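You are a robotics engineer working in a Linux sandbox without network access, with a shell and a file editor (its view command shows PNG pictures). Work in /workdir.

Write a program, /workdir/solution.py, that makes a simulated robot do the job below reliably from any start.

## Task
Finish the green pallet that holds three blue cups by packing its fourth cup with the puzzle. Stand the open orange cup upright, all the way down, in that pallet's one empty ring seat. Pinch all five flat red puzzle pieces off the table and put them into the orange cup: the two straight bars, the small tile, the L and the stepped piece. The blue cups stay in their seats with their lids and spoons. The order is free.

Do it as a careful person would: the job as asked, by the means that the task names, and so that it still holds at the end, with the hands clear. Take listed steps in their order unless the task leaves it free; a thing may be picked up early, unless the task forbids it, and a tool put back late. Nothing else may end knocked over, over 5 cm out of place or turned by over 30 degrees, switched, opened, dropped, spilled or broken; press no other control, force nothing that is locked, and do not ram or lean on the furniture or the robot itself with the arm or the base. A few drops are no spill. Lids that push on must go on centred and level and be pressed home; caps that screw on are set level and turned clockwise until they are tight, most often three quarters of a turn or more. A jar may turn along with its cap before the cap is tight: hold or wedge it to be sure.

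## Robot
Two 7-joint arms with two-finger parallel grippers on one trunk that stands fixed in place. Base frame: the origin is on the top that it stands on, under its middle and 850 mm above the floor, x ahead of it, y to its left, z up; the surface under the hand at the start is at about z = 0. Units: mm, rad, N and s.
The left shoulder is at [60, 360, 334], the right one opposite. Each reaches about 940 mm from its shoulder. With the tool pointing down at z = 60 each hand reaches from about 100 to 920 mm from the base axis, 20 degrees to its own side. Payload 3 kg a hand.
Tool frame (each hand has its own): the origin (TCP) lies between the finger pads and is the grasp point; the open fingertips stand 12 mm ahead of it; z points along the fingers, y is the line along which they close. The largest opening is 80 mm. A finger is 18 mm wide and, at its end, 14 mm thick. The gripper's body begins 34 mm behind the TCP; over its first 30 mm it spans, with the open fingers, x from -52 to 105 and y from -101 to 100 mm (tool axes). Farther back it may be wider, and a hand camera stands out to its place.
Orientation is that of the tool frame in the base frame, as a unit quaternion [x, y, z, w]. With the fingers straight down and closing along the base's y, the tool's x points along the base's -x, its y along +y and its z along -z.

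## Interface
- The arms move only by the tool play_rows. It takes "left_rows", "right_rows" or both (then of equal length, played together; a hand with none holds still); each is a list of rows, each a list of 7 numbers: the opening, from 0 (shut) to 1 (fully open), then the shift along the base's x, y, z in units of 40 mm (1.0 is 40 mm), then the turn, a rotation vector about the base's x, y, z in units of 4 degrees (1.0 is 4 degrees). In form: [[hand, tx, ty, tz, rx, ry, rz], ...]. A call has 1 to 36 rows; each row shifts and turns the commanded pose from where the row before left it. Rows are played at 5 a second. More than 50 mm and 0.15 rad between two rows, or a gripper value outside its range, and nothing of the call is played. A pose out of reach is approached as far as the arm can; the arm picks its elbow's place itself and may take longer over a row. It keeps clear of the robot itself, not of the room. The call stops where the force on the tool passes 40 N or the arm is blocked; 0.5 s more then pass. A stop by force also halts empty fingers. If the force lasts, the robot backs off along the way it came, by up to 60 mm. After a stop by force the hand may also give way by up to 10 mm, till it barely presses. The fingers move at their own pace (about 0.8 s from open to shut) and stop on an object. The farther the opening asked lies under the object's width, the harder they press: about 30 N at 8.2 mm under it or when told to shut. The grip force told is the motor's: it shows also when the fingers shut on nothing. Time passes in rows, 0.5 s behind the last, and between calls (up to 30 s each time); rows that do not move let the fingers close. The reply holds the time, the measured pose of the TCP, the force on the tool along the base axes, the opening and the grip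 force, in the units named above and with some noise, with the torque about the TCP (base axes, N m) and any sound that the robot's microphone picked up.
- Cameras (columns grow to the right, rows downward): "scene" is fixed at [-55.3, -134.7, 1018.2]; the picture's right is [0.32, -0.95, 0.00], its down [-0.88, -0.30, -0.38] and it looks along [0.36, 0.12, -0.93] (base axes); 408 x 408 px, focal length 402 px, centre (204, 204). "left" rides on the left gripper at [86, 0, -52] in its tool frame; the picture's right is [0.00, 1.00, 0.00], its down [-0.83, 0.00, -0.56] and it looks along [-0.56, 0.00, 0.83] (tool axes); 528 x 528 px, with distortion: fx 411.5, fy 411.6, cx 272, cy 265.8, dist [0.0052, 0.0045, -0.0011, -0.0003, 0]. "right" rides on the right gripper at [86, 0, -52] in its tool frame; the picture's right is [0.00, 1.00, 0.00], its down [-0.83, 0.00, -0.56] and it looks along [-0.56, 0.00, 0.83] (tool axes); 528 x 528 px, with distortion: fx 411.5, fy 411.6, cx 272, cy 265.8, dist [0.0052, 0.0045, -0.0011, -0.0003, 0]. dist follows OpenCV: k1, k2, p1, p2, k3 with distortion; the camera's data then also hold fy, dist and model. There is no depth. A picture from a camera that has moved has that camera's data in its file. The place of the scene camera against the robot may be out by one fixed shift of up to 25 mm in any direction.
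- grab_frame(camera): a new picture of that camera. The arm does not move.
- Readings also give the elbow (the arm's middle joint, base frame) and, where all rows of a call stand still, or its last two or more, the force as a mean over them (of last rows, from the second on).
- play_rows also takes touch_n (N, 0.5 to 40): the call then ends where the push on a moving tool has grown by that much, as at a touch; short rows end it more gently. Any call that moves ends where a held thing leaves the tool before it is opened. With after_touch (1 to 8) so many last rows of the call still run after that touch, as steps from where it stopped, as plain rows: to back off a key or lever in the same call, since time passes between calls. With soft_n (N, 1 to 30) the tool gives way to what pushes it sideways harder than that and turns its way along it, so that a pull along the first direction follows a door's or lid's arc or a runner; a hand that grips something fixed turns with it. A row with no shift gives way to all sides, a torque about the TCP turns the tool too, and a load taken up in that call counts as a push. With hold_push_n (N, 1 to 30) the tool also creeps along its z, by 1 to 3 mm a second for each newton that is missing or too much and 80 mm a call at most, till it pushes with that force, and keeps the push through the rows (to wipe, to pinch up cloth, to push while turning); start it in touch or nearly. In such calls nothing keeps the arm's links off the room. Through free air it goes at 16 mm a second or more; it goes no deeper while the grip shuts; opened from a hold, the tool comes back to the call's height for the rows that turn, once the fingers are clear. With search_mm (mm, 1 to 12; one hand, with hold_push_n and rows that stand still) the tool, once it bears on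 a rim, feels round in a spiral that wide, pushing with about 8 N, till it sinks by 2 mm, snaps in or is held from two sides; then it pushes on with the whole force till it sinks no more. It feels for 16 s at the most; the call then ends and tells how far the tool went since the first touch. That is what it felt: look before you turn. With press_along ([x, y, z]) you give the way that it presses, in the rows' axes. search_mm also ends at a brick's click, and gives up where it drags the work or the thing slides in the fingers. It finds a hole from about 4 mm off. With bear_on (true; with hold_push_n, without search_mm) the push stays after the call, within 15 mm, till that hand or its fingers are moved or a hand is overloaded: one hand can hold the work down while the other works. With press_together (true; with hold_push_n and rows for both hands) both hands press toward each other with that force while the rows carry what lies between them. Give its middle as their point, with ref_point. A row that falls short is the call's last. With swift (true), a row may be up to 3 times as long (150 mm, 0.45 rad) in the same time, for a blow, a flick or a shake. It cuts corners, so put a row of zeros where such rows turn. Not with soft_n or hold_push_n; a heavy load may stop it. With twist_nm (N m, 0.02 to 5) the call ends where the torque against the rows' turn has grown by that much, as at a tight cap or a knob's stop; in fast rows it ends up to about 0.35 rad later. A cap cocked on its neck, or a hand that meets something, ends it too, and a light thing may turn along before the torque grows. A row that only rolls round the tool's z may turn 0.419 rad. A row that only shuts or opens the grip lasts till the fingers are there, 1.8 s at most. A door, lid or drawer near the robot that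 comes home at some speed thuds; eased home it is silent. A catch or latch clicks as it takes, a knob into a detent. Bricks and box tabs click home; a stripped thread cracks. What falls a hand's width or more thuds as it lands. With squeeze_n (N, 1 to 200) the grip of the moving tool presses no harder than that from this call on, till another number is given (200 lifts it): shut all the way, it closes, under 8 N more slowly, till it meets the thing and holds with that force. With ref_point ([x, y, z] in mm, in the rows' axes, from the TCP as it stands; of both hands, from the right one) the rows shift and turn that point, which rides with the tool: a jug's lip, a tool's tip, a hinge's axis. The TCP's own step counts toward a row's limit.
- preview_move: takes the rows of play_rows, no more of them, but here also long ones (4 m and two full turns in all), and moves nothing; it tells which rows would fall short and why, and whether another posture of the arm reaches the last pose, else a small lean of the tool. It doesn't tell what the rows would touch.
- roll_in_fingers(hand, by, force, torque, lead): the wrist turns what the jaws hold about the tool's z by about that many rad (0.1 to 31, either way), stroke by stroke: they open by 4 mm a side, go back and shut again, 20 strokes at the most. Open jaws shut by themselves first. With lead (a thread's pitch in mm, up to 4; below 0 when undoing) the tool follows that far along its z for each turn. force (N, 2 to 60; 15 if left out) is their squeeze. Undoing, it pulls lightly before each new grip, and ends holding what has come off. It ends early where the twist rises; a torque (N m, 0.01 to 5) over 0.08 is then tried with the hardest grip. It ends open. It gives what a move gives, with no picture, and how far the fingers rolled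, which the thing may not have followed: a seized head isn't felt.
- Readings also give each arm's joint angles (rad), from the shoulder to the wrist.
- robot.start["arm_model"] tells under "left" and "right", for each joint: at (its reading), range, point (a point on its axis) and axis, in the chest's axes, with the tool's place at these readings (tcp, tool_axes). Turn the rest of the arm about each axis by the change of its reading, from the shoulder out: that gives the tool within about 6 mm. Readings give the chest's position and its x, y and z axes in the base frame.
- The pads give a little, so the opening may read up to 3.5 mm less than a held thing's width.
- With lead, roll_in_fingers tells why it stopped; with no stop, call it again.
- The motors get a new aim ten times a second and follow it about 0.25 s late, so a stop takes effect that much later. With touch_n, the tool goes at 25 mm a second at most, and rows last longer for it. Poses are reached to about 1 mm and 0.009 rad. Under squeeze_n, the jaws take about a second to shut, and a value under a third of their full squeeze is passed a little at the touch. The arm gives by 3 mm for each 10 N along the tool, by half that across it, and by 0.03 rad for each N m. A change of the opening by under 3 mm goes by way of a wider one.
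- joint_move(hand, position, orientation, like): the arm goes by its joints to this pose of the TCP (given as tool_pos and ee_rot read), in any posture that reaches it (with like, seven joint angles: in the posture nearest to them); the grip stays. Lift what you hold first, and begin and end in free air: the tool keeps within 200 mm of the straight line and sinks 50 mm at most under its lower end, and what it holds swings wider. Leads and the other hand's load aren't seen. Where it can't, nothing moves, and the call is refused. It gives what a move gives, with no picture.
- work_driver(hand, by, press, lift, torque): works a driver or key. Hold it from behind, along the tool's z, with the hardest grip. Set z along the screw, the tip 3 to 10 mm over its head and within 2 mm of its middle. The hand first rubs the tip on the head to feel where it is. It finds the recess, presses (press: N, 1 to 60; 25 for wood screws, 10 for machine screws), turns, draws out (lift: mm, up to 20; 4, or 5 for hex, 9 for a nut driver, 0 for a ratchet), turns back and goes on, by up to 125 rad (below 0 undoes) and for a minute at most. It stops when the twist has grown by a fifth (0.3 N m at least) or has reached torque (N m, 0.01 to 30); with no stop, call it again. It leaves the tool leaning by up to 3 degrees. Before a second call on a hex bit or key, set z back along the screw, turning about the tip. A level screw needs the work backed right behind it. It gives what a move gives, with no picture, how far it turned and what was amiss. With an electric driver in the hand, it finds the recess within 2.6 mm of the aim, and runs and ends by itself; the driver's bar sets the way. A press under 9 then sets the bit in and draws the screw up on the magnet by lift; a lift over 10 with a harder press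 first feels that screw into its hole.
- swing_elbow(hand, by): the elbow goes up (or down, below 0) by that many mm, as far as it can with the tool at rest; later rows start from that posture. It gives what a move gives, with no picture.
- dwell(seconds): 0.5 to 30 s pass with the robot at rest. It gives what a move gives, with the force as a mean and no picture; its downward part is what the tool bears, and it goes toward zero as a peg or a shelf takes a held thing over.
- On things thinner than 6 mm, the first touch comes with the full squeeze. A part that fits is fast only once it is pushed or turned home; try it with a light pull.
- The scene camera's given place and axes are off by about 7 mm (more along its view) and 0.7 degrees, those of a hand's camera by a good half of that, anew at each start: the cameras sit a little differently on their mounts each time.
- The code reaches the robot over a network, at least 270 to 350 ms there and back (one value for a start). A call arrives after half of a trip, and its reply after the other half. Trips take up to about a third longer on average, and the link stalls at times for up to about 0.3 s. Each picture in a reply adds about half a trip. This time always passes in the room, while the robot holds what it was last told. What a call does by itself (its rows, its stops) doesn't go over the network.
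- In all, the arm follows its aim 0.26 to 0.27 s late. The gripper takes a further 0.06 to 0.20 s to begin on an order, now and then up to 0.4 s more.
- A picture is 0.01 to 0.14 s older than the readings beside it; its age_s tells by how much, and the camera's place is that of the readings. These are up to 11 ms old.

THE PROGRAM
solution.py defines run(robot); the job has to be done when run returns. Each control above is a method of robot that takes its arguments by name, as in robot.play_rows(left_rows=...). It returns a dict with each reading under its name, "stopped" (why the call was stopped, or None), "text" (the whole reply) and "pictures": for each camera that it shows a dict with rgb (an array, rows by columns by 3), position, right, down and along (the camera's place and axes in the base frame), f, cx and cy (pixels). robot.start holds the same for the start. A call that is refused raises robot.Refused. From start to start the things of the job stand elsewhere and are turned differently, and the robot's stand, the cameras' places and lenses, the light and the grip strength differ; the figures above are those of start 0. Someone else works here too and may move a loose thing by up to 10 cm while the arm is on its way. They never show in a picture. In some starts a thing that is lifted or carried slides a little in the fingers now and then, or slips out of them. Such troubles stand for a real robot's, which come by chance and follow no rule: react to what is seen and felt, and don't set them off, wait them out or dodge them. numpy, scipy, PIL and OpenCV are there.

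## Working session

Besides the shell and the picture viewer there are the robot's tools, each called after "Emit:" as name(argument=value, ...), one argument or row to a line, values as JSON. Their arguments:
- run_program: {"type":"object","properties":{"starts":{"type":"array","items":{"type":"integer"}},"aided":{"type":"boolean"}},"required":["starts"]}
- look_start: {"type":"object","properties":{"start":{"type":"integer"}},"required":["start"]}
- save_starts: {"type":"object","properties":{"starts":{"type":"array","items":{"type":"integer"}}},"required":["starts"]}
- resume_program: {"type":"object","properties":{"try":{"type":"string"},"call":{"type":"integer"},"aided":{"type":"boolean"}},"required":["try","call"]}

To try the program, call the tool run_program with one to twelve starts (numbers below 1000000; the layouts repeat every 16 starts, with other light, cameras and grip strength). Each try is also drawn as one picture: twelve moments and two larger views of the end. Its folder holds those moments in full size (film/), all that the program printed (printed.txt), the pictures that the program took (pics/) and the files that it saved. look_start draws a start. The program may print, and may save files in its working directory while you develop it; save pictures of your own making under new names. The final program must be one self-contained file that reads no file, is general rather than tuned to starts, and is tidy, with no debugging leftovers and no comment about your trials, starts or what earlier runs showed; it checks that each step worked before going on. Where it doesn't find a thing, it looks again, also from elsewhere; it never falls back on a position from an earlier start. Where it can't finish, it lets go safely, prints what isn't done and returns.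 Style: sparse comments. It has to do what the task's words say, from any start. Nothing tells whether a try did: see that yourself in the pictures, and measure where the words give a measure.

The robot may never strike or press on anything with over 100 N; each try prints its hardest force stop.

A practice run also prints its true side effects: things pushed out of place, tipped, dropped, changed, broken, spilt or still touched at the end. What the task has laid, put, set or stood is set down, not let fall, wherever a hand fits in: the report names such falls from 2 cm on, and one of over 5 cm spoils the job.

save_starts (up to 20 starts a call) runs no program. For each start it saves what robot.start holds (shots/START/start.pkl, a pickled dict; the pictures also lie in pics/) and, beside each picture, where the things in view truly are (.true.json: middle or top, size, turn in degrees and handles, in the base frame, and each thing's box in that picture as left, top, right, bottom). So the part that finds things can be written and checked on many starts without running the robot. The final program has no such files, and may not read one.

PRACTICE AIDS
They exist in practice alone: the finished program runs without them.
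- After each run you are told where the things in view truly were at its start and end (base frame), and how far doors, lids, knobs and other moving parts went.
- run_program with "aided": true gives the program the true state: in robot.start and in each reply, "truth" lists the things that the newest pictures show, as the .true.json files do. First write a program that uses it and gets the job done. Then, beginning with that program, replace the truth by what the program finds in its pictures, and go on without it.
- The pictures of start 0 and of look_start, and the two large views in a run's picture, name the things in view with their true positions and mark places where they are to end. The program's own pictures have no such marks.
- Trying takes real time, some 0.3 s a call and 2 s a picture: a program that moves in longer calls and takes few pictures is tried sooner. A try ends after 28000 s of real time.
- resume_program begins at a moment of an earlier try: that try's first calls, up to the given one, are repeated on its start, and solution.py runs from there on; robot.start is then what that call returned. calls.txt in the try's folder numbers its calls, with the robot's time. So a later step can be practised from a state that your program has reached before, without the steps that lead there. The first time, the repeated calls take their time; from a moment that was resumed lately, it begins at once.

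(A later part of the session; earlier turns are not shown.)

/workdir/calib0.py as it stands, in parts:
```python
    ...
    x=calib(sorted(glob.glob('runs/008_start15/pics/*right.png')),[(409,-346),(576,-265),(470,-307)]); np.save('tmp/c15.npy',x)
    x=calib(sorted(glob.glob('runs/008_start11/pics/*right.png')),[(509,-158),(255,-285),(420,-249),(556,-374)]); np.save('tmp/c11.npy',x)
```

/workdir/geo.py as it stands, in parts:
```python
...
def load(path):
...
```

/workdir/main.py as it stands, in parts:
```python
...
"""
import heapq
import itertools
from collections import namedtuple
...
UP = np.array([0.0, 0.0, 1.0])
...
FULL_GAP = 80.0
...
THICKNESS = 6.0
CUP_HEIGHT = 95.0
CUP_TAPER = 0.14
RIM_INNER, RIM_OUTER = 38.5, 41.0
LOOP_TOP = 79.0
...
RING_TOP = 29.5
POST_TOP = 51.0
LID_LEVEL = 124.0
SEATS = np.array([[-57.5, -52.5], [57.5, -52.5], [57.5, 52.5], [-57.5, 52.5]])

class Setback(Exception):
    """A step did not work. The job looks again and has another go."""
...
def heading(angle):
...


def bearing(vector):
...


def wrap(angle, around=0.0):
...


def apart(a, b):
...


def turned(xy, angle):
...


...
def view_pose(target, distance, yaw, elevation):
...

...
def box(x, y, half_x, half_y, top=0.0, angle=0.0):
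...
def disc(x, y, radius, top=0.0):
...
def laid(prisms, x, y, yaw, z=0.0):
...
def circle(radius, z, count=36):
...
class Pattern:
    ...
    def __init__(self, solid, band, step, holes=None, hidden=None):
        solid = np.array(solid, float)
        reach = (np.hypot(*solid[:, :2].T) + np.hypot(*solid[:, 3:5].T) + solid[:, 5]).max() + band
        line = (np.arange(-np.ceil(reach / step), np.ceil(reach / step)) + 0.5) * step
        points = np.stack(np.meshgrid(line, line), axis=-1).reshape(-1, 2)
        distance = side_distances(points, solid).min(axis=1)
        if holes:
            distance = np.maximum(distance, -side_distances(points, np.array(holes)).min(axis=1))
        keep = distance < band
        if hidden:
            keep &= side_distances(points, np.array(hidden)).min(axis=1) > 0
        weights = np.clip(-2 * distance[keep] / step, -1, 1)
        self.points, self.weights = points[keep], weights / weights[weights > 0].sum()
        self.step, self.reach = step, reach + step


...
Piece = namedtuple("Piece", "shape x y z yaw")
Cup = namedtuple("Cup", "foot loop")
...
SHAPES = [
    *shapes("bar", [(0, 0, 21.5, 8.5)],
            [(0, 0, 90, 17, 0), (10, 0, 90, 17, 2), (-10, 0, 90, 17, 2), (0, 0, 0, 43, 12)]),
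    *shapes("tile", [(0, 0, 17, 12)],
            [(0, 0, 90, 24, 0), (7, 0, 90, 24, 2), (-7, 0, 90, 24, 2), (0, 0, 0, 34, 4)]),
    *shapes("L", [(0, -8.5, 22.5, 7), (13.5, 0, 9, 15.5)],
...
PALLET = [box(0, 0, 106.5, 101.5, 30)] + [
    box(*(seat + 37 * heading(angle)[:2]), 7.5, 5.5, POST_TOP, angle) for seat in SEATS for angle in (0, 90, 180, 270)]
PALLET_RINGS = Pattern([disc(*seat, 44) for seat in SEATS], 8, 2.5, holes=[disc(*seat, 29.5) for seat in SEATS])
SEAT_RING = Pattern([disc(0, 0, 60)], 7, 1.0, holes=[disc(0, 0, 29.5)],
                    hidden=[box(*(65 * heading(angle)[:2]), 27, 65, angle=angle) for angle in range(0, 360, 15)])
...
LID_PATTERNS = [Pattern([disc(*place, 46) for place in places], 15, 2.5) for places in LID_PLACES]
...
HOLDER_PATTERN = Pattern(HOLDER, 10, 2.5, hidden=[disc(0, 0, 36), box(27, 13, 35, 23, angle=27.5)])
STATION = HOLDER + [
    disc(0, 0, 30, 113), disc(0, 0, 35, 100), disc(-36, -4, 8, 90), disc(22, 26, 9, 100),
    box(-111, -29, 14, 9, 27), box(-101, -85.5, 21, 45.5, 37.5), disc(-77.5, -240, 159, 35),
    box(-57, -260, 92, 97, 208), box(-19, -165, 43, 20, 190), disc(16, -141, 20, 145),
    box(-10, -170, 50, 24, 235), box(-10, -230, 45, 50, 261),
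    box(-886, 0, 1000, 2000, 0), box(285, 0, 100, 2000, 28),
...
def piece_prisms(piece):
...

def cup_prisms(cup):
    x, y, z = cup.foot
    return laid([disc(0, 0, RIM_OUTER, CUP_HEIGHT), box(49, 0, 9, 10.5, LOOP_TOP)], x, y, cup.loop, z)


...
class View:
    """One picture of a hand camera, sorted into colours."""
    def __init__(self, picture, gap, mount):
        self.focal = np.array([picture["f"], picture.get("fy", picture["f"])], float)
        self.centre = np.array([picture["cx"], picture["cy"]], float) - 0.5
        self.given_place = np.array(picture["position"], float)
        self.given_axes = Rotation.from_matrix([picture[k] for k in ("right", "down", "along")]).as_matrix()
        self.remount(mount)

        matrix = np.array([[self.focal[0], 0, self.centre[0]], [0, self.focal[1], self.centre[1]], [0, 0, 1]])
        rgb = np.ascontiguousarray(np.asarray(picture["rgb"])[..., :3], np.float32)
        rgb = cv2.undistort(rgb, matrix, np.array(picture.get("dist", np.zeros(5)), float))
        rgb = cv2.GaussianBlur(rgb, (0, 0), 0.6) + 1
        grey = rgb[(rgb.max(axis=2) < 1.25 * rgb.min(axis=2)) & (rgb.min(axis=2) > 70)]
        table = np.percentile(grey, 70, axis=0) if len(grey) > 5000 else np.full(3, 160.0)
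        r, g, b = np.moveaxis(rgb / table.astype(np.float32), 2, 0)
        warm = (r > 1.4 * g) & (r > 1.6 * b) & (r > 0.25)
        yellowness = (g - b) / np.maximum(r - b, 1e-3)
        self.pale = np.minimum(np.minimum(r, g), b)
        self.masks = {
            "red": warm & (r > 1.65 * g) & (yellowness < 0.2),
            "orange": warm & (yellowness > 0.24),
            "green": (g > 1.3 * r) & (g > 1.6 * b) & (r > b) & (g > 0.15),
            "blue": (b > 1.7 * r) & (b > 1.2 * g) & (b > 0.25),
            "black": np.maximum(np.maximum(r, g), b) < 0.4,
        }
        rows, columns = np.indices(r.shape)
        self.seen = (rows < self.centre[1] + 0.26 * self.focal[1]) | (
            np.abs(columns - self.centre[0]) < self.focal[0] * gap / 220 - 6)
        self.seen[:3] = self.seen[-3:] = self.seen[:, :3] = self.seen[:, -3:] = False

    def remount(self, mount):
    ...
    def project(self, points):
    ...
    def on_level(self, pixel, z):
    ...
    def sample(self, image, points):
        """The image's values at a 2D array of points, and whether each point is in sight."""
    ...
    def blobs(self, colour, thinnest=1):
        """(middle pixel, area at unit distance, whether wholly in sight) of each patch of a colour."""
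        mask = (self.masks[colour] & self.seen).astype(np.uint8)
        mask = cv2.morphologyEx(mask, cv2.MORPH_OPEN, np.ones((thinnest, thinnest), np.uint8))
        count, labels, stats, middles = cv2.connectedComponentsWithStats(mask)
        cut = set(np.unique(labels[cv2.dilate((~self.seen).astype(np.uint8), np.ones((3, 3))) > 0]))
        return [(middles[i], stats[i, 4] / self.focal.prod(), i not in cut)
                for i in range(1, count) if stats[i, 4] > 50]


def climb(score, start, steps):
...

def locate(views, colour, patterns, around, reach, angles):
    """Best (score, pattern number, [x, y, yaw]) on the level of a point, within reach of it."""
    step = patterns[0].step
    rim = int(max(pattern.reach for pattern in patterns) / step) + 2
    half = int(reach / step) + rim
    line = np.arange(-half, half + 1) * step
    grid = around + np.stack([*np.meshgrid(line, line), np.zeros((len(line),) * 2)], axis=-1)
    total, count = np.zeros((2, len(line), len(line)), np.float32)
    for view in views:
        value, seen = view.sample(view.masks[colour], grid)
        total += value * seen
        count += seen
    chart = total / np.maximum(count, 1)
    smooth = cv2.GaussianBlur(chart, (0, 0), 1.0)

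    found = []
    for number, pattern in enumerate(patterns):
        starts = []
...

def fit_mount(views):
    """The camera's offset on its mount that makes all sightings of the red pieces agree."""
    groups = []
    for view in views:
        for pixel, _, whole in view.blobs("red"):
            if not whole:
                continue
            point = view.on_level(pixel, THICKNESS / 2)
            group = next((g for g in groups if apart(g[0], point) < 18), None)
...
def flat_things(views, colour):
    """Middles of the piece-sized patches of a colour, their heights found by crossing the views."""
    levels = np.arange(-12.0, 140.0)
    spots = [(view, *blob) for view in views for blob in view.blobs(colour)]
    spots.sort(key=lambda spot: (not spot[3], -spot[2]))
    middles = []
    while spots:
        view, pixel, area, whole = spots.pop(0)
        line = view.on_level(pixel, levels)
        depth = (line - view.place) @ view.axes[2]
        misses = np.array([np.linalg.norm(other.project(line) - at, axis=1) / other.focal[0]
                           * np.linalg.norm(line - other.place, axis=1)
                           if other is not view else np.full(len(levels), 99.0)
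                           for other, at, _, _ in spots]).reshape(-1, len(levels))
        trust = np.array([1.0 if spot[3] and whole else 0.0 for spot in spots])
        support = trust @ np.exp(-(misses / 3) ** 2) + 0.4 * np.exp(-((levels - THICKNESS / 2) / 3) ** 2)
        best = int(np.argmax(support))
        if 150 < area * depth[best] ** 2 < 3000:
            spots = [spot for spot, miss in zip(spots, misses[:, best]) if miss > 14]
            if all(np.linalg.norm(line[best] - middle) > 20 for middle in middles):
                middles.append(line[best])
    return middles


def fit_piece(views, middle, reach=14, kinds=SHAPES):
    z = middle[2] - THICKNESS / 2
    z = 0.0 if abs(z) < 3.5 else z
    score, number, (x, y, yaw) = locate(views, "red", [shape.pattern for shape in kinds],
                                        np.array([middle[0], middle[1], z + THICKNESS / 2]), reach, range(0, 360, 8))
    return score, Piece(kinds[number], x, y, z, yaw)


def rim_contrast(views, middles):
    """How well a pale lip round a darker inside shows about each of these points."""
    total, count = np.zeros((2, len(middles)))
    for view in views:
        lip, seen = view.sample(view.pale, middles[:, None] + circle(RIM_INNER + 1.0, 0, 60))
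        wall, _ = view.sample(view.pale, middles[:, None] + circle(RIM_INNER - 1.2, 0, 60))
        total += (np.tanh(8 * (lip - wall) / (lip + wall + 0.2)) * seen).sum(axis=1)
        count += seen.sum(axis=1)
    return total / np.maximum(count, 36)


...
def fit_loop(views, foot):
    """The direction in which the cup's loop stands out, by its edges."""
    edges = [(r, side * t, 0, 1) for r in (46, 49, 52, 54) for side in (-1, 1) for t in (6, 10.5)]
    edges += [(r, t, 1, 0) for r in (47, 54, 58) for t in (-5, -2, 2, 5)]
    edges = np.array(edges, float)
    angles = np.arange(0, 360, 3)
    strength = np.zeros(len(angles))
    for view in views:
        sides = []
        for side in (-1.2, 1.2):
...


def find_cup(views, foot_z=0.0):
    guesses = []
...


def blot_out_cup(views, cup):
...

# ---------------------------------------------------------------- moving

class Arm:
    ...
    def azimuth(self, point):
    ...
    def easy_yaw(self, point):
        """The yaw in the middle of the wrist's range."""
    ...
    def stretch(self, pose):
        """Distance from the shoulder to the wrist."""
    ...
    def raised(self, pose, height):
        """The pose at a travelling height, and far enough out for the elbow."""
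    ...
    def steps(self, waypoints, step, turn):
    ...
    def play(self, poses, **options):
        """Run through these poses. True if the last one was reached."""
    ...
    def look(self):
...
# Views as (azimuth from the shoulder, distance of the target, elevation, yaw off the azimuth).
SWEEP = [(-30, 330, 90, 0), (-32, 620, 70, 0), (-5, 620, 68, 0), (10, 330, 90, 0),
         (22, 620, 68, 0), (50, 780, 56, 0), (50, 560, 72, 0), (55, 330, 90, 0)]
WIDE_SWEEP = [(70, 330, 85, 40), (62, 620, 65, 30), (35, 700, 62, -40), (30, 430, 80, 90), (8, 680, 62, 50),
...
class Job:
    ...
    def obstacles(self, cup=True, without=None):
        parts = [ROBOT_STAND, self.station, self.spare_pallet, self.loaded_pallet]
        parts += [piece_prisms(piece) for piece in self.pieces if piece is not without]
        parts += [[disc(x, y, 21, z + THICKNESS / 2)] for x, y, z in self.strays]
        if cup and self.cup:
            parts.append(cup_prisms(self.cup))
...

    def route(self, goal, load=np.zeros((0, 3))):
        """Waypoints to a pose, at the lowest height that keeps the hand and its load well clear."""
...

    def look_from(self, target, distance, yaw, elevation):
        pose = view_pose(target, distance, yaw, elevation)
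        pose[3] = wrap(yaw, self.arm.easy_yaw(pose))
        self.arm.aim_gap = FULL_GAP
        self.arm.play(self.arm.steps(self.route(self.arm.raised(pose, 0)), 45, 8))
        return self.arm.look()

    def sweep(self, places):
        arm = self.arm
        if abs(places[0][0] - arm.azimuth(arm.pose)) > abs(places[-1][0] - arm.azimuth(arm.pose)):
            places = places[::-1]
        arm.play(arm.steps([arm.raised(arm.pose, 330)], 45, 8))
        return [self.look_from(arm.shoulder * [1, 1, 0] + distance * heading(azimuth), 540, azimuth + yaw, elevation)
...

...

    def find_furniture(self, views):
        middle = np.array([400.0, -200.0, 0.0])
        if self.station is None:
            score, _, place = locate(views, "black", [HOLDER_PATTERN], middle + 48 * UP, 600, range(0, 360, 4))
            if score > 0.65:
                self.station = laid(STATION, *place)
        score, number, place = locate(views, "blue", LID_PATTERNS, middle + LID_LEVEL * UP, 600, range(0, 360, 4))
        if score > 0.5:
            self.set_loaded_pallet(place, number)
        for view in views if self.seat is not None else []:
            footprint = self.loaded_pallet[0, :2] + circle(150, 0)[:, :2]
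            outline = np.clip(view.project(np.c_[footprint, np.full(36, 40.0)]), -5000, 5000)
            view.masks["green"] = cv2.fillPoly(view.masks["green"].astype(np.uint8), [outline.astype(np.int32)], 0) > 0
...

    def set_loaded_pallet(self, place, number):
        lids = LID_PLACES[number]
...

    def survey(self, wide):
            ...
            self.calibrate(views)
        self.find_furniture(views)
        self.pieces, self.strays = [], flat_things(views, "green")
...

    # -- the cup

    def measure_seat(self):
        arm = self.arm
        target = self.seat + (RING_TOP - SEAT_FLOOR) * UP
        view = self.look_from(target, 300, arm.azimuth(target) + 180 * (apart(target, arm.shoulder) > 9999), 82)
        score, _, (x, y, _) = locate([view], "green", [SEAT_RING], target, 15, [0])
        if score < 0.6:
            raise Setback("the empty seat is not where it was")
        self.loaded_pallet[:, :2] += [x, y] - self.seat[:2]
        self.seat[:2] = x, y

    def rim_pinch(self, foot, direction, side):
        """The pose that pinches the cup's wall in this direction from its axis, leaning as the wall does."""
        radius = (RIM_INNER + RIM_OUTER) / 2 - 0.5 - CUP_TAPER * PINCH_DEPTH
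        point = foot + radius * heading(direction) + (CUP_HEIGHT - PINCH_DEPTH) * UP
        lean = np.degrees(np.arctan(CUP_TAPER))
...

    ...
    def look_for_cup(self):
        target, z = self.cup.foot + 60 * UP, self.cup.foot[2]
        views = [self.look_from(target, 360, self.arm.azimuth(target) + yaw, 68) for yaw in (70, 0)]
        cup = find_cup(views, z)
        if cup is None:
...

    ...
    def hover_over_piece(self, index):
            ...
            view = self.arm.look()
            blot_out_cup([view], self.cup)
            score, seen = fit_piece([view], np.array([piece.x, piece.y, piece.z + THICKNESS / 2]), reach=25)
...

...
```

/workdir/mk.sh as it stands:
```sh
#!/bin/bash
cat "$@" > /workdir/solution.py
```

View /workdir/tmp/o.png

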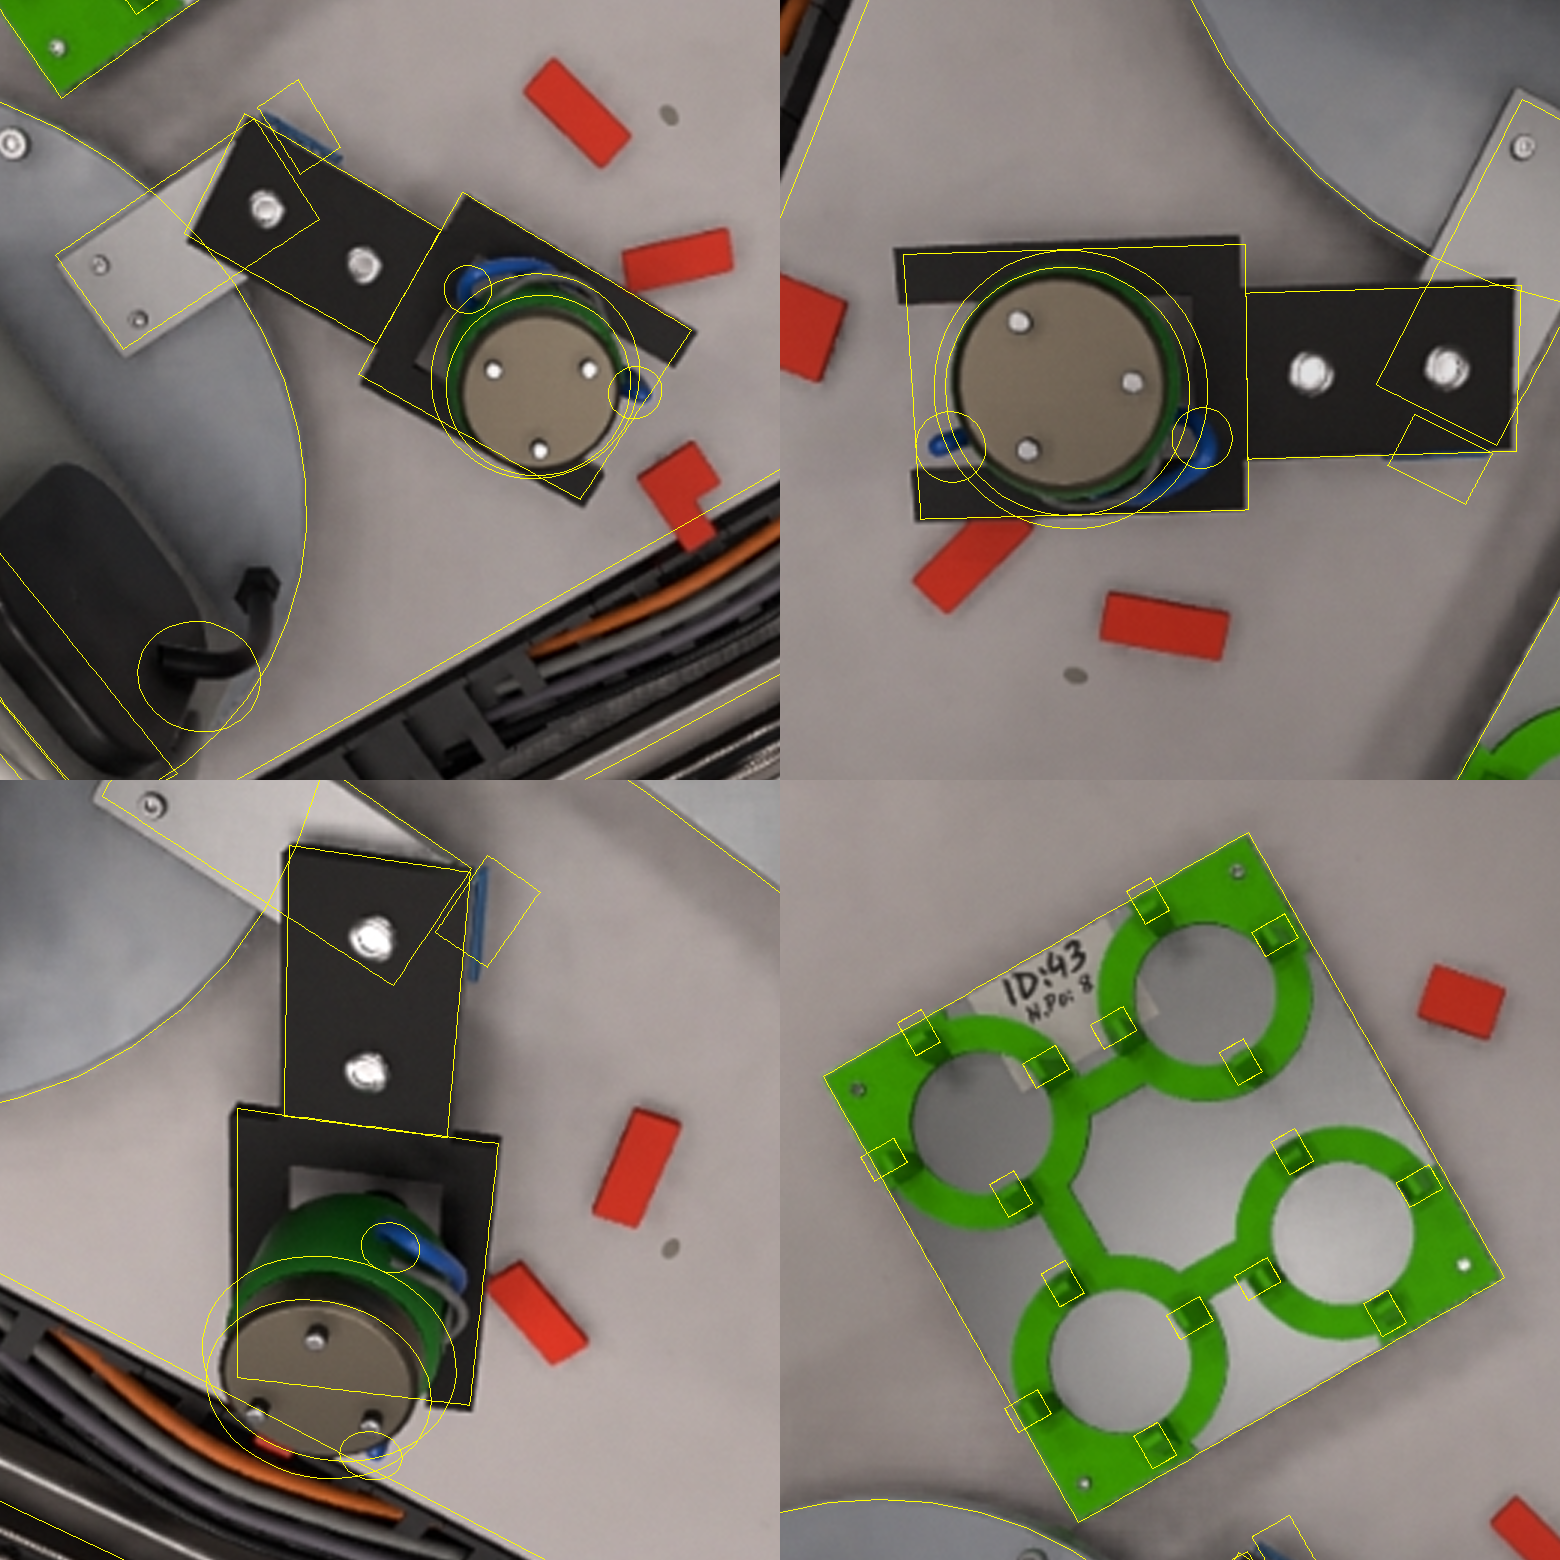

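```bash
cd /workdir && python3 - <<'EOF'
s=open('main.py').read()
def rep(a,b,n=1):
    global s
    assert s.count(a)>=1,(a,s.count(a))
    s=s.replace(a,b) if n==0 else s.replace(a,b,n)
def between_marks(a,b,new):
    global s
    i=s.index(a); j=s.index(b,i); s=s[:i]+new+s[j:]

rep("import heapq\n","import functools\nimport heapq\n")
rep("""        self.step, self.reach = step, reach + step
""","""        self.step = step
        self.half = int(np.linalg.norm(self.points, axis=1).max() / step) + 2

    @functools.lru_cache(maxsize=None)
    def kernel(self, angle):
        kernel = np.zeros((2 * self.half + 1,) * 2, np.float32)
        columns, rows = np.rint(turned(self.points, angle) / self.step + self.half).astype(int).T
        np.add.at(kernel, (rows, columns), self.weights)
        return kernel
""")
rep("box(-111, -29, 14, 9, 27), box(-101, -85.5, 21, 45.5, 37.5)","box(-111, -31, 17, 4, 40, 27.5), box(-101, -85.5, 21, 45.5, 37.5)")
rep("""            "blue": (b""","""            "dark green": (g > 1.6 * r) & (g > 1.3 * b) & (b > r) & (g > 0.15),
            "blue": (b""")
rep("""SEATS = np.array(""","""TABLE_MIDDLE, TABLE_REACH = np.array([380.0, -200.0, 0.0]), 600.0
SEATS = np.array(""")
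between_marks("def locate(","def fit_mount(",'''def chart(views, layer, around, half, step):
    """The mean of a layer of all views, drawn on the level of a point as a square about it."""
    line = np.arange(-half, half + 1) * step
    grid = around + np.stack([*np.meshgrid(line, line), np.zeros((len(line),) * 2)], axis=-1)
    total, count = np.zeros((2, len(line), len(line)), np.float32)
    for view in views:
        value, seen = view.sample(view.layers[layer], grid)
        total += value * seen
        count += seen
    return total / np.maximum(count, 1e-3) * (count > 0.5)


def locate(views, colour, patterns, around, reach, angles):
    """Best (score, pattern number, [x, y, yaw]) on the level of a point, within reach of it."""
    step = patterns[0].step
    span = int(reach / step)
    half = span + max(pattern.half for pattern in patterns)
    image = chart(views, colour, around, half, step)
    smooth = cv2.GaussianBlur(image, (0, 0), 1.0)
    found = []
    for number, pattern in enumerate(patterns):
        window = slice(half - span - pattern.half, half + span + pattern.half + 1)
        starts = []
        for angle in angles:
            match = cv2.matchTemplate(image[window, window], pattern.kernel(angle), cv2.TM_CCORR)
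            _, peak, _, corner = cv2.minMaxLoc(match)
            starts.append((peak, *((np.array(corner) - span) * step), angle))

        def score(x):
            pixels = ((turned(pattern.points, x[2]) + x[:2]) / step + half).astype(np.float32)
            return float(cv2.remap(smooth, pixels[None], None, cv2.INTER_LINEAR)[0] @ pattern.weights)

        value, place = climb(score, np.array(max(starts)[1:]), [step, step, 2.0])
        found.append((value, number, place + [around[0], around[1], 0]))
    return max(found, key=lambda entry: entry[0])


''')
rep('''        self.pale = np.minimum(np.minimum(r, g), b)
        self.masks = {
''','''        self.layers = {
            "pale": np.minimum(np.minimum(r, g), b),
''')
rep("view.masks[","view.layers[",0); rep("self.masks[","self.layers[",0); rep("view.pale",'view.layers["pale"]',0)
rep("""        if 150 < area * depth[best] ** 2 < 3000:""","""        if 150 < area * depth[best] ** 2 < 3000 and np.abs(line[best] - TABLE_MIDDLE).max() < TABLE_REACH:""")
between_marks("def fit_piece(","def rim_contrast(",'''def fit_piece(views, middle, reach=14, colour="red"):
    z = middle[2] - THICKNESS / 2
    z = 0.0 if abs(z) < 3.5 else z
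    around = np.array([middle[0], middle[1], z + THICKNESS / 2])
    score, number, (x, y, yaw) = locate(views, colour, [shape.pattern for shape in SHAPES], around, reach, range(0, 360, 9))
    return score, Piece(SHAPES[number], x, y, z, yaw)


def find_pieces(views, colour, least_score):
    pieces = []
    fits = [fit_piece(views, middle, colour=colour) for middle in flat_things(views, colour)]
    for score, piece in sorted(fits, key=lambda fit: -fit[0]):
        if score > least_score and all(apart(piece[1:], other[1:]) > 12 for other in pieces):
            pieces.append(piece)
    return pieces


def find_station(views):
    guesses = [view.on_level(pixel, 75.0) for view in views for pixel, _, _ in view.blobs("dark green")]
    fits = []
    while guesses:
        x, y, _ = guesses[0]
        guesses = [guess for guess in guesses if apart(guess, (x, y)) > 30]
        fits.append(locate(views, "black", [HOLDER_PATTERN], np.array([x, y, 44.0]), 60, range(0, 360, 4)))
    score, _, place = max(fits, key=lambda fit: fit[0], default=(0, 0, None))
    return laid(STATION, *place) if score > 0.45 else None


''')
between_marks("def find_cup(","# ---------------------------------------------------------------- moving",'''def sleeve_is_orange(views, foot):
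    """False only if the cup's side is in sight and has another colour."""
    orange = total = 0.0
    for view in views:
        toward = bearing(view.place - foot)
        points = np.array([foot + (26 + CUP_TAPER * z) * heading(toward + angle) + z * UP
                           for z in range(28, 61, 8) for angle in range(-40, 41, 10)])
        rays = view.place - points
        at_rim = points + rays * (foot[2] + CUP_HEIGHT - points[:, 2:]) / rays[:, 2:]
        value, seen = view.sample(view.layers["orange"], points[None])
        seen *= np.linalg.norm((at_rim - foot)[:, :2], axis=1) > RIM_OUTER + 2
        orange, total = orange + (value * seen).sum(), total + seen.sum()
    return total < 20 or orange > 0.15 * total


def find_cup(views, around, reach):
    """The upright cup that stands on the level of a point, within reach of it."""
    step = 1.5
    span, half = int(reach / step), int(RIM_OUTER / step)
    pale = cv2.GaussianBlur(chart(views, "pale", around + CUP_HEIGHT * UP, span + half, step), (0, 0), 0.6)
    slope = np.gradient(np.log(pale + 0.1))
    steepness = np.hypot(*slope) + 0.03
    offsets = np.mgrid[-half:half + 1, -half:half + 1] * step
    radius = np.hypot(*offsets) + 1e-6
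    ring = np.exp(-((radius - RIM_INNER) / 1.2) ** 2)
    votes = sum(cv2.matchTemplate(part / steepness, (ring * offset / radius).astype(np.float32), cv2.TM_CCORR)
                for part, offset in zip(slope, offsets))
    fits = []
    for _ in range(4):
        corner = cv2.minMaxLoc(votes)[3]
        cv2.circle(votes, corner, 20, 0, -1)
        fits.append(fit_rim(views, around + np.r_[(np.array(corner) - span) * step, CUP_HEIGHT], 4))
    for score, rim in sorted(fits, key=lambda fit: -fit[0]):
        foot = rim - CUP_HEIGHT * UP
        if score > 0.4 and sleeve_is_orange(views, foot):
            return Cup(foot, fit_loop(views, foot))
    return None


def blot_out(views, colour, outline):
    for view in views:
        pixels = np.rint(np.clip(view.project(outline), -5000, 5000)).astype(np.int32)
        view.layers[colour] = cv2.fillPoly(view.layers[colour].astype(np.uint8), [cv2.convexHull(pixels)], 0) > 0


''')
between_marks("    def find_furniture(","    def set_loaded_pallet(",'''    def find_pallets(self, views):
        score, number, place = locate(views, "blue", LID_PATTERNS, TABLE_MIDDLE + LID_LEVEL * UP, TABLE_REACH, range(0, 360, 4))
        if score > 0.4:
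            self.set_loaded_pallet(place, number)
            blot_out(views, "green", pallet_outline(self.loaded_pallet))
        score, _, place = locate(views, "green", [PALLET_RINGS], TABLE_MIDDLE + RING_TOP * UP, TABLE_REACH, range(0, 180, 4))
        if score > 0.3:
            self.spare_pallet = laid(PALLET, *place)
            blot_out(views, "green", pallet_outline(self.spare_pallet))

''')
between_marks("        self.find_furniture(views)","    # -- the cup",'''        if self.station is None:
            self.station = find_station(views)
        self.find_pallets(views)
        if not self.seated:
            self.cup = find_cup(views, TABLE_MIDDLE, TABLE_REACH)
        if self.cup:
            blot_out(views, "red", self.cup.foot + circle(RIM_OUTER, CUP_HEIGHT))
        self.pieces, self.strays = find_pieces(views, "red", 0.4), find_pieces(views, "green", 0.6)

''')
rep("""def cup_prisms(cup):""","""def pallet_outline(pallet):
    x, y, angle, half_x, half_y = pallet[0, :5]
    return np.array([(*(turned((u * (half_x + 4), v * (half_y + 4)), angle) + (x, y)), z)
                     for u in (-1, 1) for v in (-1, 1) for z in (0, POST_TOP)])


def cup_prisms(cup):""")
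rep("""        parts += [piece_prisms(piece) for piece in self.pieces if piece is not without]
        parts += [[disc(x, y, 21, z + THICKNESS / 2)] for x, y, z in self.strays]
""","""        parts += [piece_prisms(piece) for piece in self.pieces + self.strays if piece is not without]
""")
rep("blot_out_cup([view], self.cup)",'blot_out([view], "red", self.cup.foot + circle(RIM_OUTER, CUP_HEIGHT))')
rep("""        target, z = self.cup.foot + 60 * UP, self.cup.foot[2]
        views = [self.look_from(target, 360, self.arm.azimuth(target) + yaw, 68) for yaw in (70, 0)]
        cup = find_cup(views, z)""","""        target = self.cup.foot + 60 * UP
        views = [self.look_from(target, 360, self.arm.azimuth(target) + yaw, 68) for yaw in (70, 0)]
        cup = find_cup(views, self.cup.foot, 150)""")
rep("""SWEEP = [(-30, 330, 90, 0), (-32, 620, 70, 0), (-5, 620, 68, 0), (10, 330, 90, 0),
         (22, 620, 68, 0), (50, 780, 56, 0), (50, 560, 72, 0), (55, 330, 90, 0)]""","""SWEEP = [(-30, 330, 90, 0), (-32, 620, 70, 0), (-5, 620, 68, 0), (10, 330, 90, 0), (22, 620, 68, 0),
         (50, 780, 56, 0), (50, 560, 72, 0), (72, 640, 66, 0), (55, 330, 90, 0)]""")
between_marks("    def measure_seat(","    def rim_pinch(",'''    def measure_seat(self):
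        middle = np.r_[self.loaded_pallet[0, :2], LID_LEVEL]
        view = self.look_from(middle, 380, self.arm.azimuth(middle), 62)
        score, number, place = locate([view], "blue", LID_PATTERNS, middle, 200, range(0, 360, 4))
        if score < 0.5:
            raise Setback("the three blue cups are not where they were")
        target = np.r_[place[:2], RING_TOP]
        view = self.look_from(target, 280, self.arm.azimuth(target), 78)
        score, _, (x, y, _) = locate([view], "green", [SEAT_RING], target, 15, [0])
        if score < 0.6:
            raise Setback("the fourth seat does not look empty")
        self.set_loaded_pallet((x, y, place[2]), number)

''')
open('main.py','w').write(s)
EOF
cat > t_off.py <<'EOF'
import sys, glob, json, cv2, numpy as np, time
exec(open('main.py').read())
from geo import load
np.set_printoptions(precision=1, suppress=True, linewidth=200)
_l=locate
def locate(v,c,*a):
    r=_l(v,c,*a)
    if c in('black','blue') or a[1][2]>20: print('  loc',c,round(r[0],2),r[1],r[2])
    return r
_r=fit_rim
def fit_rim(*a,**k):
    r=_r(*a,**k); print('  rim %.2f'%r[0],r[1][:2],end=''); return r
for d in sys.argv[1:]:
    print('==',d)
    views=[View(load(f),80,np.zeros(6)) for f in sorted(glob.glob(d+'/pics/*right.png'))[1:13]]
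    m=fit_mount(views); print(m)
    for v in views: v.remount(m)
    class R: start={'right_finger_gap':80,'right_ee_rot':[0,1,0,0],'right_tool_pos':[400,-400,300]}
    j=Job(R); j.calibrated=True; j.sweep=lambda p: views
    t=time.time(); j.survey(False); print('\n',j.cup,'t %.1f'%(time.time()-t))
    print('; '.join('%s %s'%(q.shape.name,np.array(q[1:])) for q in j.pieces+j.strays))
EOF
python3 t_off.py runs/010_start{0,4,9,15} runs/008_start11
```

```text
== runs/010_start0
[0.5 2.  5.9 0.5 0.2 0.1]
  loc black 0.57 0 [ 766.1 -308.5   48. ]
  loc black 0.42 0 [285.3 186.8 291.7]
  loc black 0.39 0 [223.3 172.3 248.5]
  loc black 0.48 0 [302.7 291.6 222.9]
  loc black 0.41 0 [265.7 178.3 280.5]
  loc blue 0.47 0 [252.9 104.4  50.2]
  loc green 0.53 0 [ 570.  -498.4   45. ]
  rim 0.71 [209.7 -51. ]  rim 0.36 [241.5  89.1]  rim 0.29 [ 539.  -572.5]  rim 0.23 [ 556.4 -385.1]
 Cup(foot=array([209.7, -51. ,   0. ]), loop=312.0) t 19.4
L [339.4 -79.7   0.   62.1]; bar [ 562.  -217.8    0.   334.7]; stepped piece [ 397.4 -427.6    0.   197.3]; bar [497.6 -67.    0.  196.4]; tile [ 378.1 -284.2    0.   201.1]; tile [ 336.3 -236.8    0.   315.2]
== runs/010_start4
[ 0.8 -1.5  0.7  0.3 -0.2  0.1]
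  loc black 0.69 0 [ 524.9 -609.8    0. ]
  loc black 0.68 0 [ 525.3 -608.3    0.1]
  loc black 0.35 0 [598.4  19.5  99.8]
  loc black 0.23 0 [496.  116.3 217.4]
  loc black 0.26 0 [556.1 189.4 145. ]
  loc black 0.32 0 [594.2 189.4 143.8]
  loc blue 0.75 0 [451.4  86.    0.1]
  loc green 0.54 0 [ 251.2 -603.9    0. ]
  rim 0.73 [432.4 -61.5]  rim 0.62 [ 210.9 -642.8]  rim 0.39 [433.1  67.9]  rim 0.36 [ 211. -545.]  loc green 0.19 0 [ 518.9 -589.   217. ]

 Cup(foot=array([432.4, -61.5,   0. ]), loop=354.0) t 22.5
bar [ 465.5 -546.6    0.   195.5]; L [ 261.5 -168.7    0.   327.5]; bar [ 535.5 -540.5    0.   250.3]; tile [ 244.7 -457.5    0.   220.9]; stepped piece [ 627.1 -583.4    0.   184.7]; tile [ 270.1 -233.2    0.   270.2]
== runs/010_start9
[ 3.2  0.8 -5.6  0.  -0.5  0.6]
  loc black 0.69 0 [ 474.3 -609.6    0. ]
  loc black 0.39 0 [549.  193.8 155.7]
  loc black 0.27 0 [512.1 135.9 155.4]
  loc black 0.17 0 [415.  188.8 221.2]
  loc black 0.25 0 [510.2 192.7 159.8]
  loc black 0.69 0 [ 473.9 -610.1    0. ]
  loc black 0.14 0 [422.5  33.7 236.7]
  loc black 0.52 0 [605.8  99.1 238.8]
  loc blue 0.77 0 [363.8 141.2   0. ]
  loc green 0.54 0 [ 201.2 -603.8    0. ]
  rim 0.74 [232.  -61.4]  rim 0.61 [ 166.9 -641.6]  rim 0.42 [ 271.1 -545.7]  rim 0.52 [ 166.2 -544.6]
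 Cup(foot=array([232. , -61.4,   0. ]), loop=108.0) t 23.4
L [ 373.4 -282.3    0.   161. ]; bar [ 384.  -207.3    0.   331. ]; bar [445.9 -87.4   0.  298.9]; stepped piece [ 541.9 -424.1    0.   183.6]; tile [ 345.9 -600.     0.   232.7]; tile [ 182.2 -178.9    0.   270. ]
== runs/010_start15
[-1.6  3.3  8.5  0.3 -0.2  0.2]
  loc black 0.66 0 [ 525.2 -609.7    0.5]
  loc black 0.66 0 [ 525.2 -608.9    1.1]
  loc black 0.66 0 [ 525.6 -609.4    0.6]
  loc black 0.33 0 [603.1  22.9  95. ]
  loc black 0.16 0 [465.3 176.5 136.1]
  loc black 0.33 0 [600.5 169.8 140. ]
  loc black 0.33 0 [602.6  23.4  95.2]
  loc black 0.26 0 [567.1  13.9 134.9]
  loc blue 0.77 0 [451.3  71.2   0. ]
  loc green 0.54 0 [ 251.2 -603.7    0. ]
  rim 0.69 [289.  -91.9]  rim 0.61 [ 211.5 -642.9]  rim 0.45 [ 211.7 -546.3]  rim 0.39 [434.   54.3]  loc red 0.9 4 [ 430.9 -718.8  166.8]

 Cup(foot=array([289. , -91.9,   0. ]), loop=201.0) t 20.7
L [ 409.9 -345.9    0.    62.9]; stepped piece [ 430.9 -718.8   38.   166.8]; bar [ 470.8 -306.7    0.   204.4]; bar [ 576.9 -264.5    0.   268. ]; tile [ 595.  -555.8    0.   237.2]; tile [ 270.3 -247.3    0.   270. ]
== runs/008_start11
[ 4.2  0.1  1.7  0.2  0.1 -0.1]
  loc black 0.59 0 [ 524.1 -559.2    0.6]
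  loc black 0.59 0 [ 524.9 -559.     0.1]
  loc black 0.59 0 [ 523.5 -558.9    0.9]
  loc blue 0.01 1 [ 398.7 -416.2  353. ]
  loc green 0.52 0 [ 251.3 -553.7    0. ]
  rim 0.78 [ 342.7 -177. ]  rim 0.69 [ 201.5 -588.3]  rim 0.67 [ 206.3 -472.2]  rim 0.19 [ 520.1 -555.9]
 Cup(foot=array([ 342.7, -177. ,    0. ]), loop=270.0) t 17.5
bar [ 420.2 -248.7    0.   310.7]; bar [ 556.2 -374.     0.   304.2]; tile [ 255.2 -284.4    0.   259.2]; L [ 508.8 -157.9    0.     4.8]; tile [ 664.5 -670.8   -8.    -1.8]; tile [ 270.1 -197.1    0.   270. ]; stepped piece [429.4 116.7   0.  180.5]
```

```bash
cd /workdir && python3 - <<'EOF'
import sys, glob, cv2, numpy as np
exec(open('main.py').read())
from geo import load
fs=sorted(glob.glob('runs/008_start11/pics/*right.png'))[1:]
views=[View(load(f),80,np.zeros(6)) for f in fs]; m=fit_mount(views)
ims=[]
for c,h in (((664,-660,-3),45),((342.7,-177,79),70)):
  for f,v in zip(fs,views):
    v.remount(m)
    line=np.linspace(-h,h,220); g=np.array(c)+np.stack([*np.meshgrid(line,line[::-1]),np.zeros((220,220))],-1)
    uv=v.project(g).astype(np.float32)
    if v.sample(v.seen,g)[1][110,110]>0.5:
        ims.append(cv2.putText(cv2.remap(cv2.imread(f),uv,None,cv2.INTER_CUBIC),f[-13:-10],(2,12),0,0.45,(0,255,255)))
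while len(ims)%7: ims.append(ims[0]*0)
cv2.imwrite('tmp/o.png',np.vstack([np.hstack(ims[i:i+7]) for i in range(0,len(ims),7)]))
EOF
```

```text
(no output)
```

View /workdir/tmp/o.png

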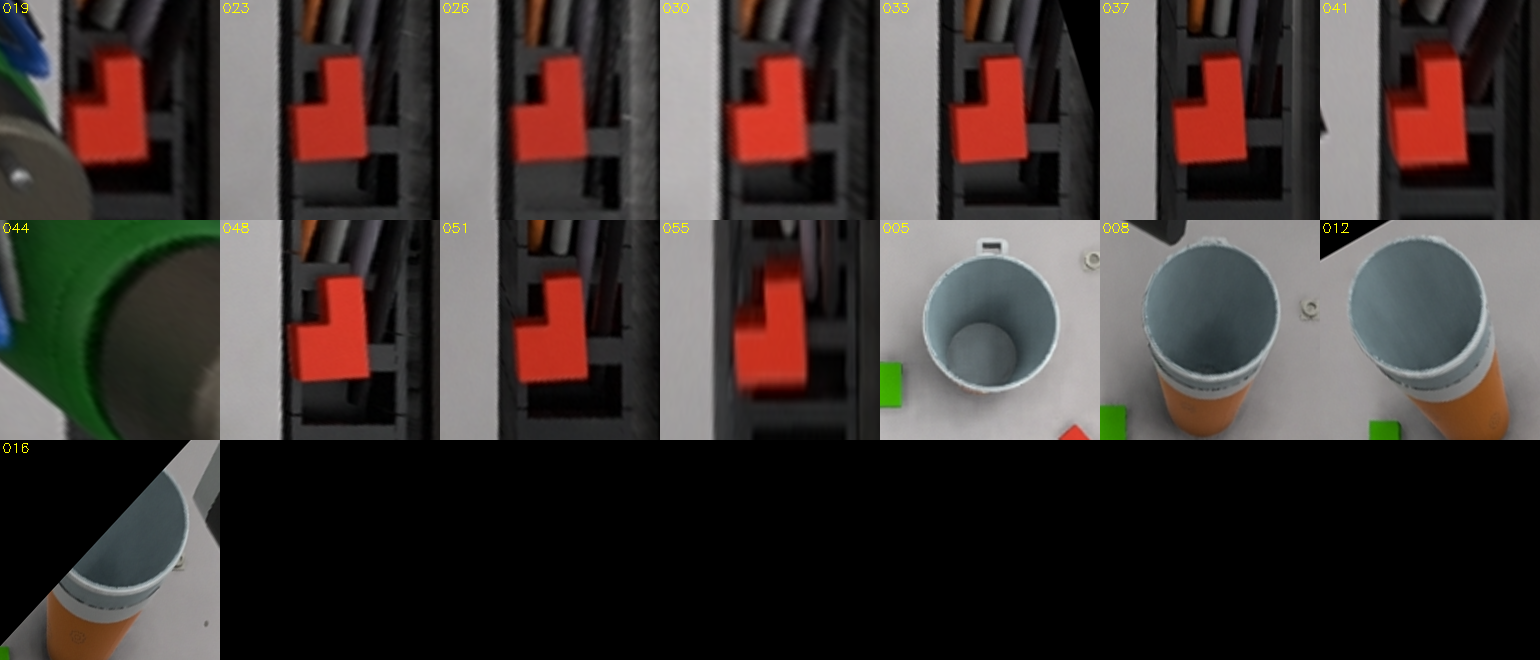

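```bash
cd /workdir && cat > ed.py <<'EOF'
s=open('/workdir/main.py').read()
def rep(a,b,n=1):
    global s
    assert s.count(a)>=1,(a,s.count(a))
    s=s.replace(a,b) if n==0 else s.replace(a,b,n)
def cut(a,b,new):
    global s
    i=s.index(a); j=s.index(b,i); s=s[:i]+new+s[j:]
def save():
    open('/workdir/main.py','w').write(s); compile(s,'main.py','exec')
EOF
python3 - <<'EOF'
exec(open('/workdir/ed.py').read())
rep('''            "red": warm & (r > 1.65 * g) & (yellowness < 0.2),
''','''            "grey": np.maximum(np.maximum(r, g), b) < 1.5 * np.minimum(np.minimum(r, g), b),
            "red": warm & (r > 1.55 * g) & (yellowness < 0.2) & (r - g > 0.4 * cv2.dilate(r - g, np.ones((5, 5)))),
''')
rep('''        total += (np.tanh(8 * (lip - wall) / (lip + wall + 0.2)) * seen).sum(axis=1)
''','''        grey, _ = view.sample(view.layers["grey"], middles[:, None] + circle(RIM_INNER - 2.5, 0, 60))
        total += (np.tanh(8 * (lip - wall) / (lip + wall + 0.2)) * grey * seen).sum(axis=1)
''')
cut("    strength = np.zeros(len(angles))","def sleeve_is_orange(",'''    flat = np.array([[turned(edges[:, :2] + side * edges[:, 2:], angle) for angle in angles] for side in (-1.2, 1.2)])
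    points = foot + np.concatenate([flat, np.full((*flat.shape[:3], 1), LOOP_TOP)], axis=3)
    in_sight = [view for view in views if view.sample(view.seen, points[0])[1].mean() > 0.9] or views
    view = min(in_sight, key=lambda view: apart(view.place, foot) / (view.place[2] - foot[2] - LOOP_TOP))
    (a, seen), (b, _) = (view.sample(view.layers["pale"], side) for side in points)
    grey, _ = view.sample(view.layers["grey"], points[0])
    strength = (np.minimum(np.abs(a - b) / (a + b + 0.2), 0.04) * seen * grey).mean(axis=1)
    return float(angles[np.argmax(strength)])


''')
rep('''        if self.station is None:
            self.station = find_station(views)
        self.find_pallets(views)
''','''        self.find_pallets(views)
        if self.station is None:
            self.station = find_station(views)
''')
rep('''            blot_out(views, "green", pallet_outline(self.loaded_pallet))
''','''            for colour in ("green", "dark green"):
                blot_out(views, colour, pallet_outline(self.loaded_pallet))
''')
rep('''    return np.array([(*(turned((u * (half_x + 4), v * (half_y + 4)), angle) + (x, y)), z)
                     for u in (-1, 1) for v in (-1, 1) for z in (0, POST_TOP)])''','''    return np.array([(*(turned((u * (half_x + 4), v * (half_y + 4)), angle) + (x, y)), z)
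                     for u in (-1, 1) for v in (-1, 1) for z in (0, pallet[:, 6].max())])''')
rep('''        views = [self.look_from(target, 360, self.arm.azimuth(target) + yaw, 68) for yaw in (70, 0)]''',
'''        azimuth = self.arm.azimuth(target)
        views = [self.look_from(target, 360, azimuth + yaw, elevation) for yaw, elevation in ((30, 60), (0, 88))]''')
cut("    def look_from(","    def sweep(",'''    def look_from(self, target, distance, yaw, elevation):
        arm = self.arm
        pose = view_pose(target, distance, yaw, elevation)
        while arm.stretch(pose) > 680 and elevation > 50:
            elevation -= 2
            pose = view_pose(target, distance, yaw, elevation)
        pose[3] = wrap(yaw, arm.easy_yaw(pose))
        arm.aim_gap = FULL_GAP
        arm.play(arm.steps(self.route(arm.raised(pose, 0)), 45, 8))
        return arm.look()

''')
save()
EOF
python3 t_off.py runs/010_start{0,4} runs/008_start11 && ./mk.sh main.py dev.py
```

```text
== runs/010_start0
[0.5 1.6 6.1 0.4 0.1 0.1]
  loc blue 0.47 0 [253.5 104.   50.5]
  loc green 0.52 0 [ 569.9 -498.4   45. ]
  loc black 0.57 0 [ 765.9 -308.5   48. ]
  rim 0.70 [209.7 -51.1]  rim 0.02 [241.6  88.1]  rim 0.02 [ 543.1 -570.3]  rim 0.04 [ 556.2 -384. ]
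 Cup(foot=array([209.7, -51.1,   0. ]), loop=312.0) t 17.6
L [339.5 -79.6   0.   61.9]; bar [ 562.1 -217.7    0.   334.5]; stepped piece [ 397.4 -427.6    0.   197.7]; bar [497.6 -67.    0.  196.3]; tile [ 378.1 -284.2    0.   201.2]; tile [ 336.3 -236.8    0.   315.2]
== runs/010_start4
[ 0.5 -1.9  0.9  0.3 -0.1  0.1]
  loc blue 0.75 0 [451.3  86.1   0. ]
  loc green 0.54 0 [ 251.3 -603.7   -0. ]
  loc black 0.69 0 [ 524.7 -609.7    0.1]
  loc black 0.68 0 [ 525.3 -608.3   -0. ]
  rim 0.73 [432.3 -61.5]  rim 0.04 [ 208.  -646.7]  rim 0.02 [431.1  67.9]  rim 0.01 [ 208.  -545.4]  loc green 0.2 0 [ 518.8 -588.9  216.9]

 Cup(foot=array([432.3, -61.5,   0. ]), loop=354.0) t 20.3
bar [ 465.6 -546.5    0.   195.4]; L [ 261.5 -168.7    0.   327.9]; bar [ 535.5 -540.5    0.   250.3]; tile [ 244.7 -457.6    0.   221. ]; stepped piece [ 626.9 -583.5    0.   183.7]; tile [ 270.1 -233.3    0.   270. ]
== runs/008_start11
[ 4.3  0.1  2.   0.2  0.1 -0.2]
  loc blue 0.01 1 [ 398.9 -416.1  352.9]
  loc green 0.52 0 [ 251.2 -553.8   -0. ]
  loc black 0.59 0 [ 524.6 -559.4    0.1]
  loc black 0.59 0 [ 523.5 -558.9    1.2]
  loc black 0.59 0 [ 523.5 -559.     0.9]
  rim 0.78 [ 342.6 -177.1]  rim 0.12 [ 196.8 -587.8]  rim 0.07 [ 204.8 -476.8]  rim 0.09 [ 520.6 -555.8]
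 Cup(foot=array([ 342.6, -177.1,    0. ]), loop=87.0) t 22.0
bar [ 420.3 -248.7    0.   310.6]; bar [ 556.1 -373.8    0.   304.3]; L [ 508.9 -157.8    0.     4.5]; tile [ 255.3 -284.4    0.   259.2]; stepped piece [ 663.6 -660.    -8.   274.2]; tile [ 270.1 -197.3    0.   269.9]; stepped piece [429.  116.3   0.  180.9]
```

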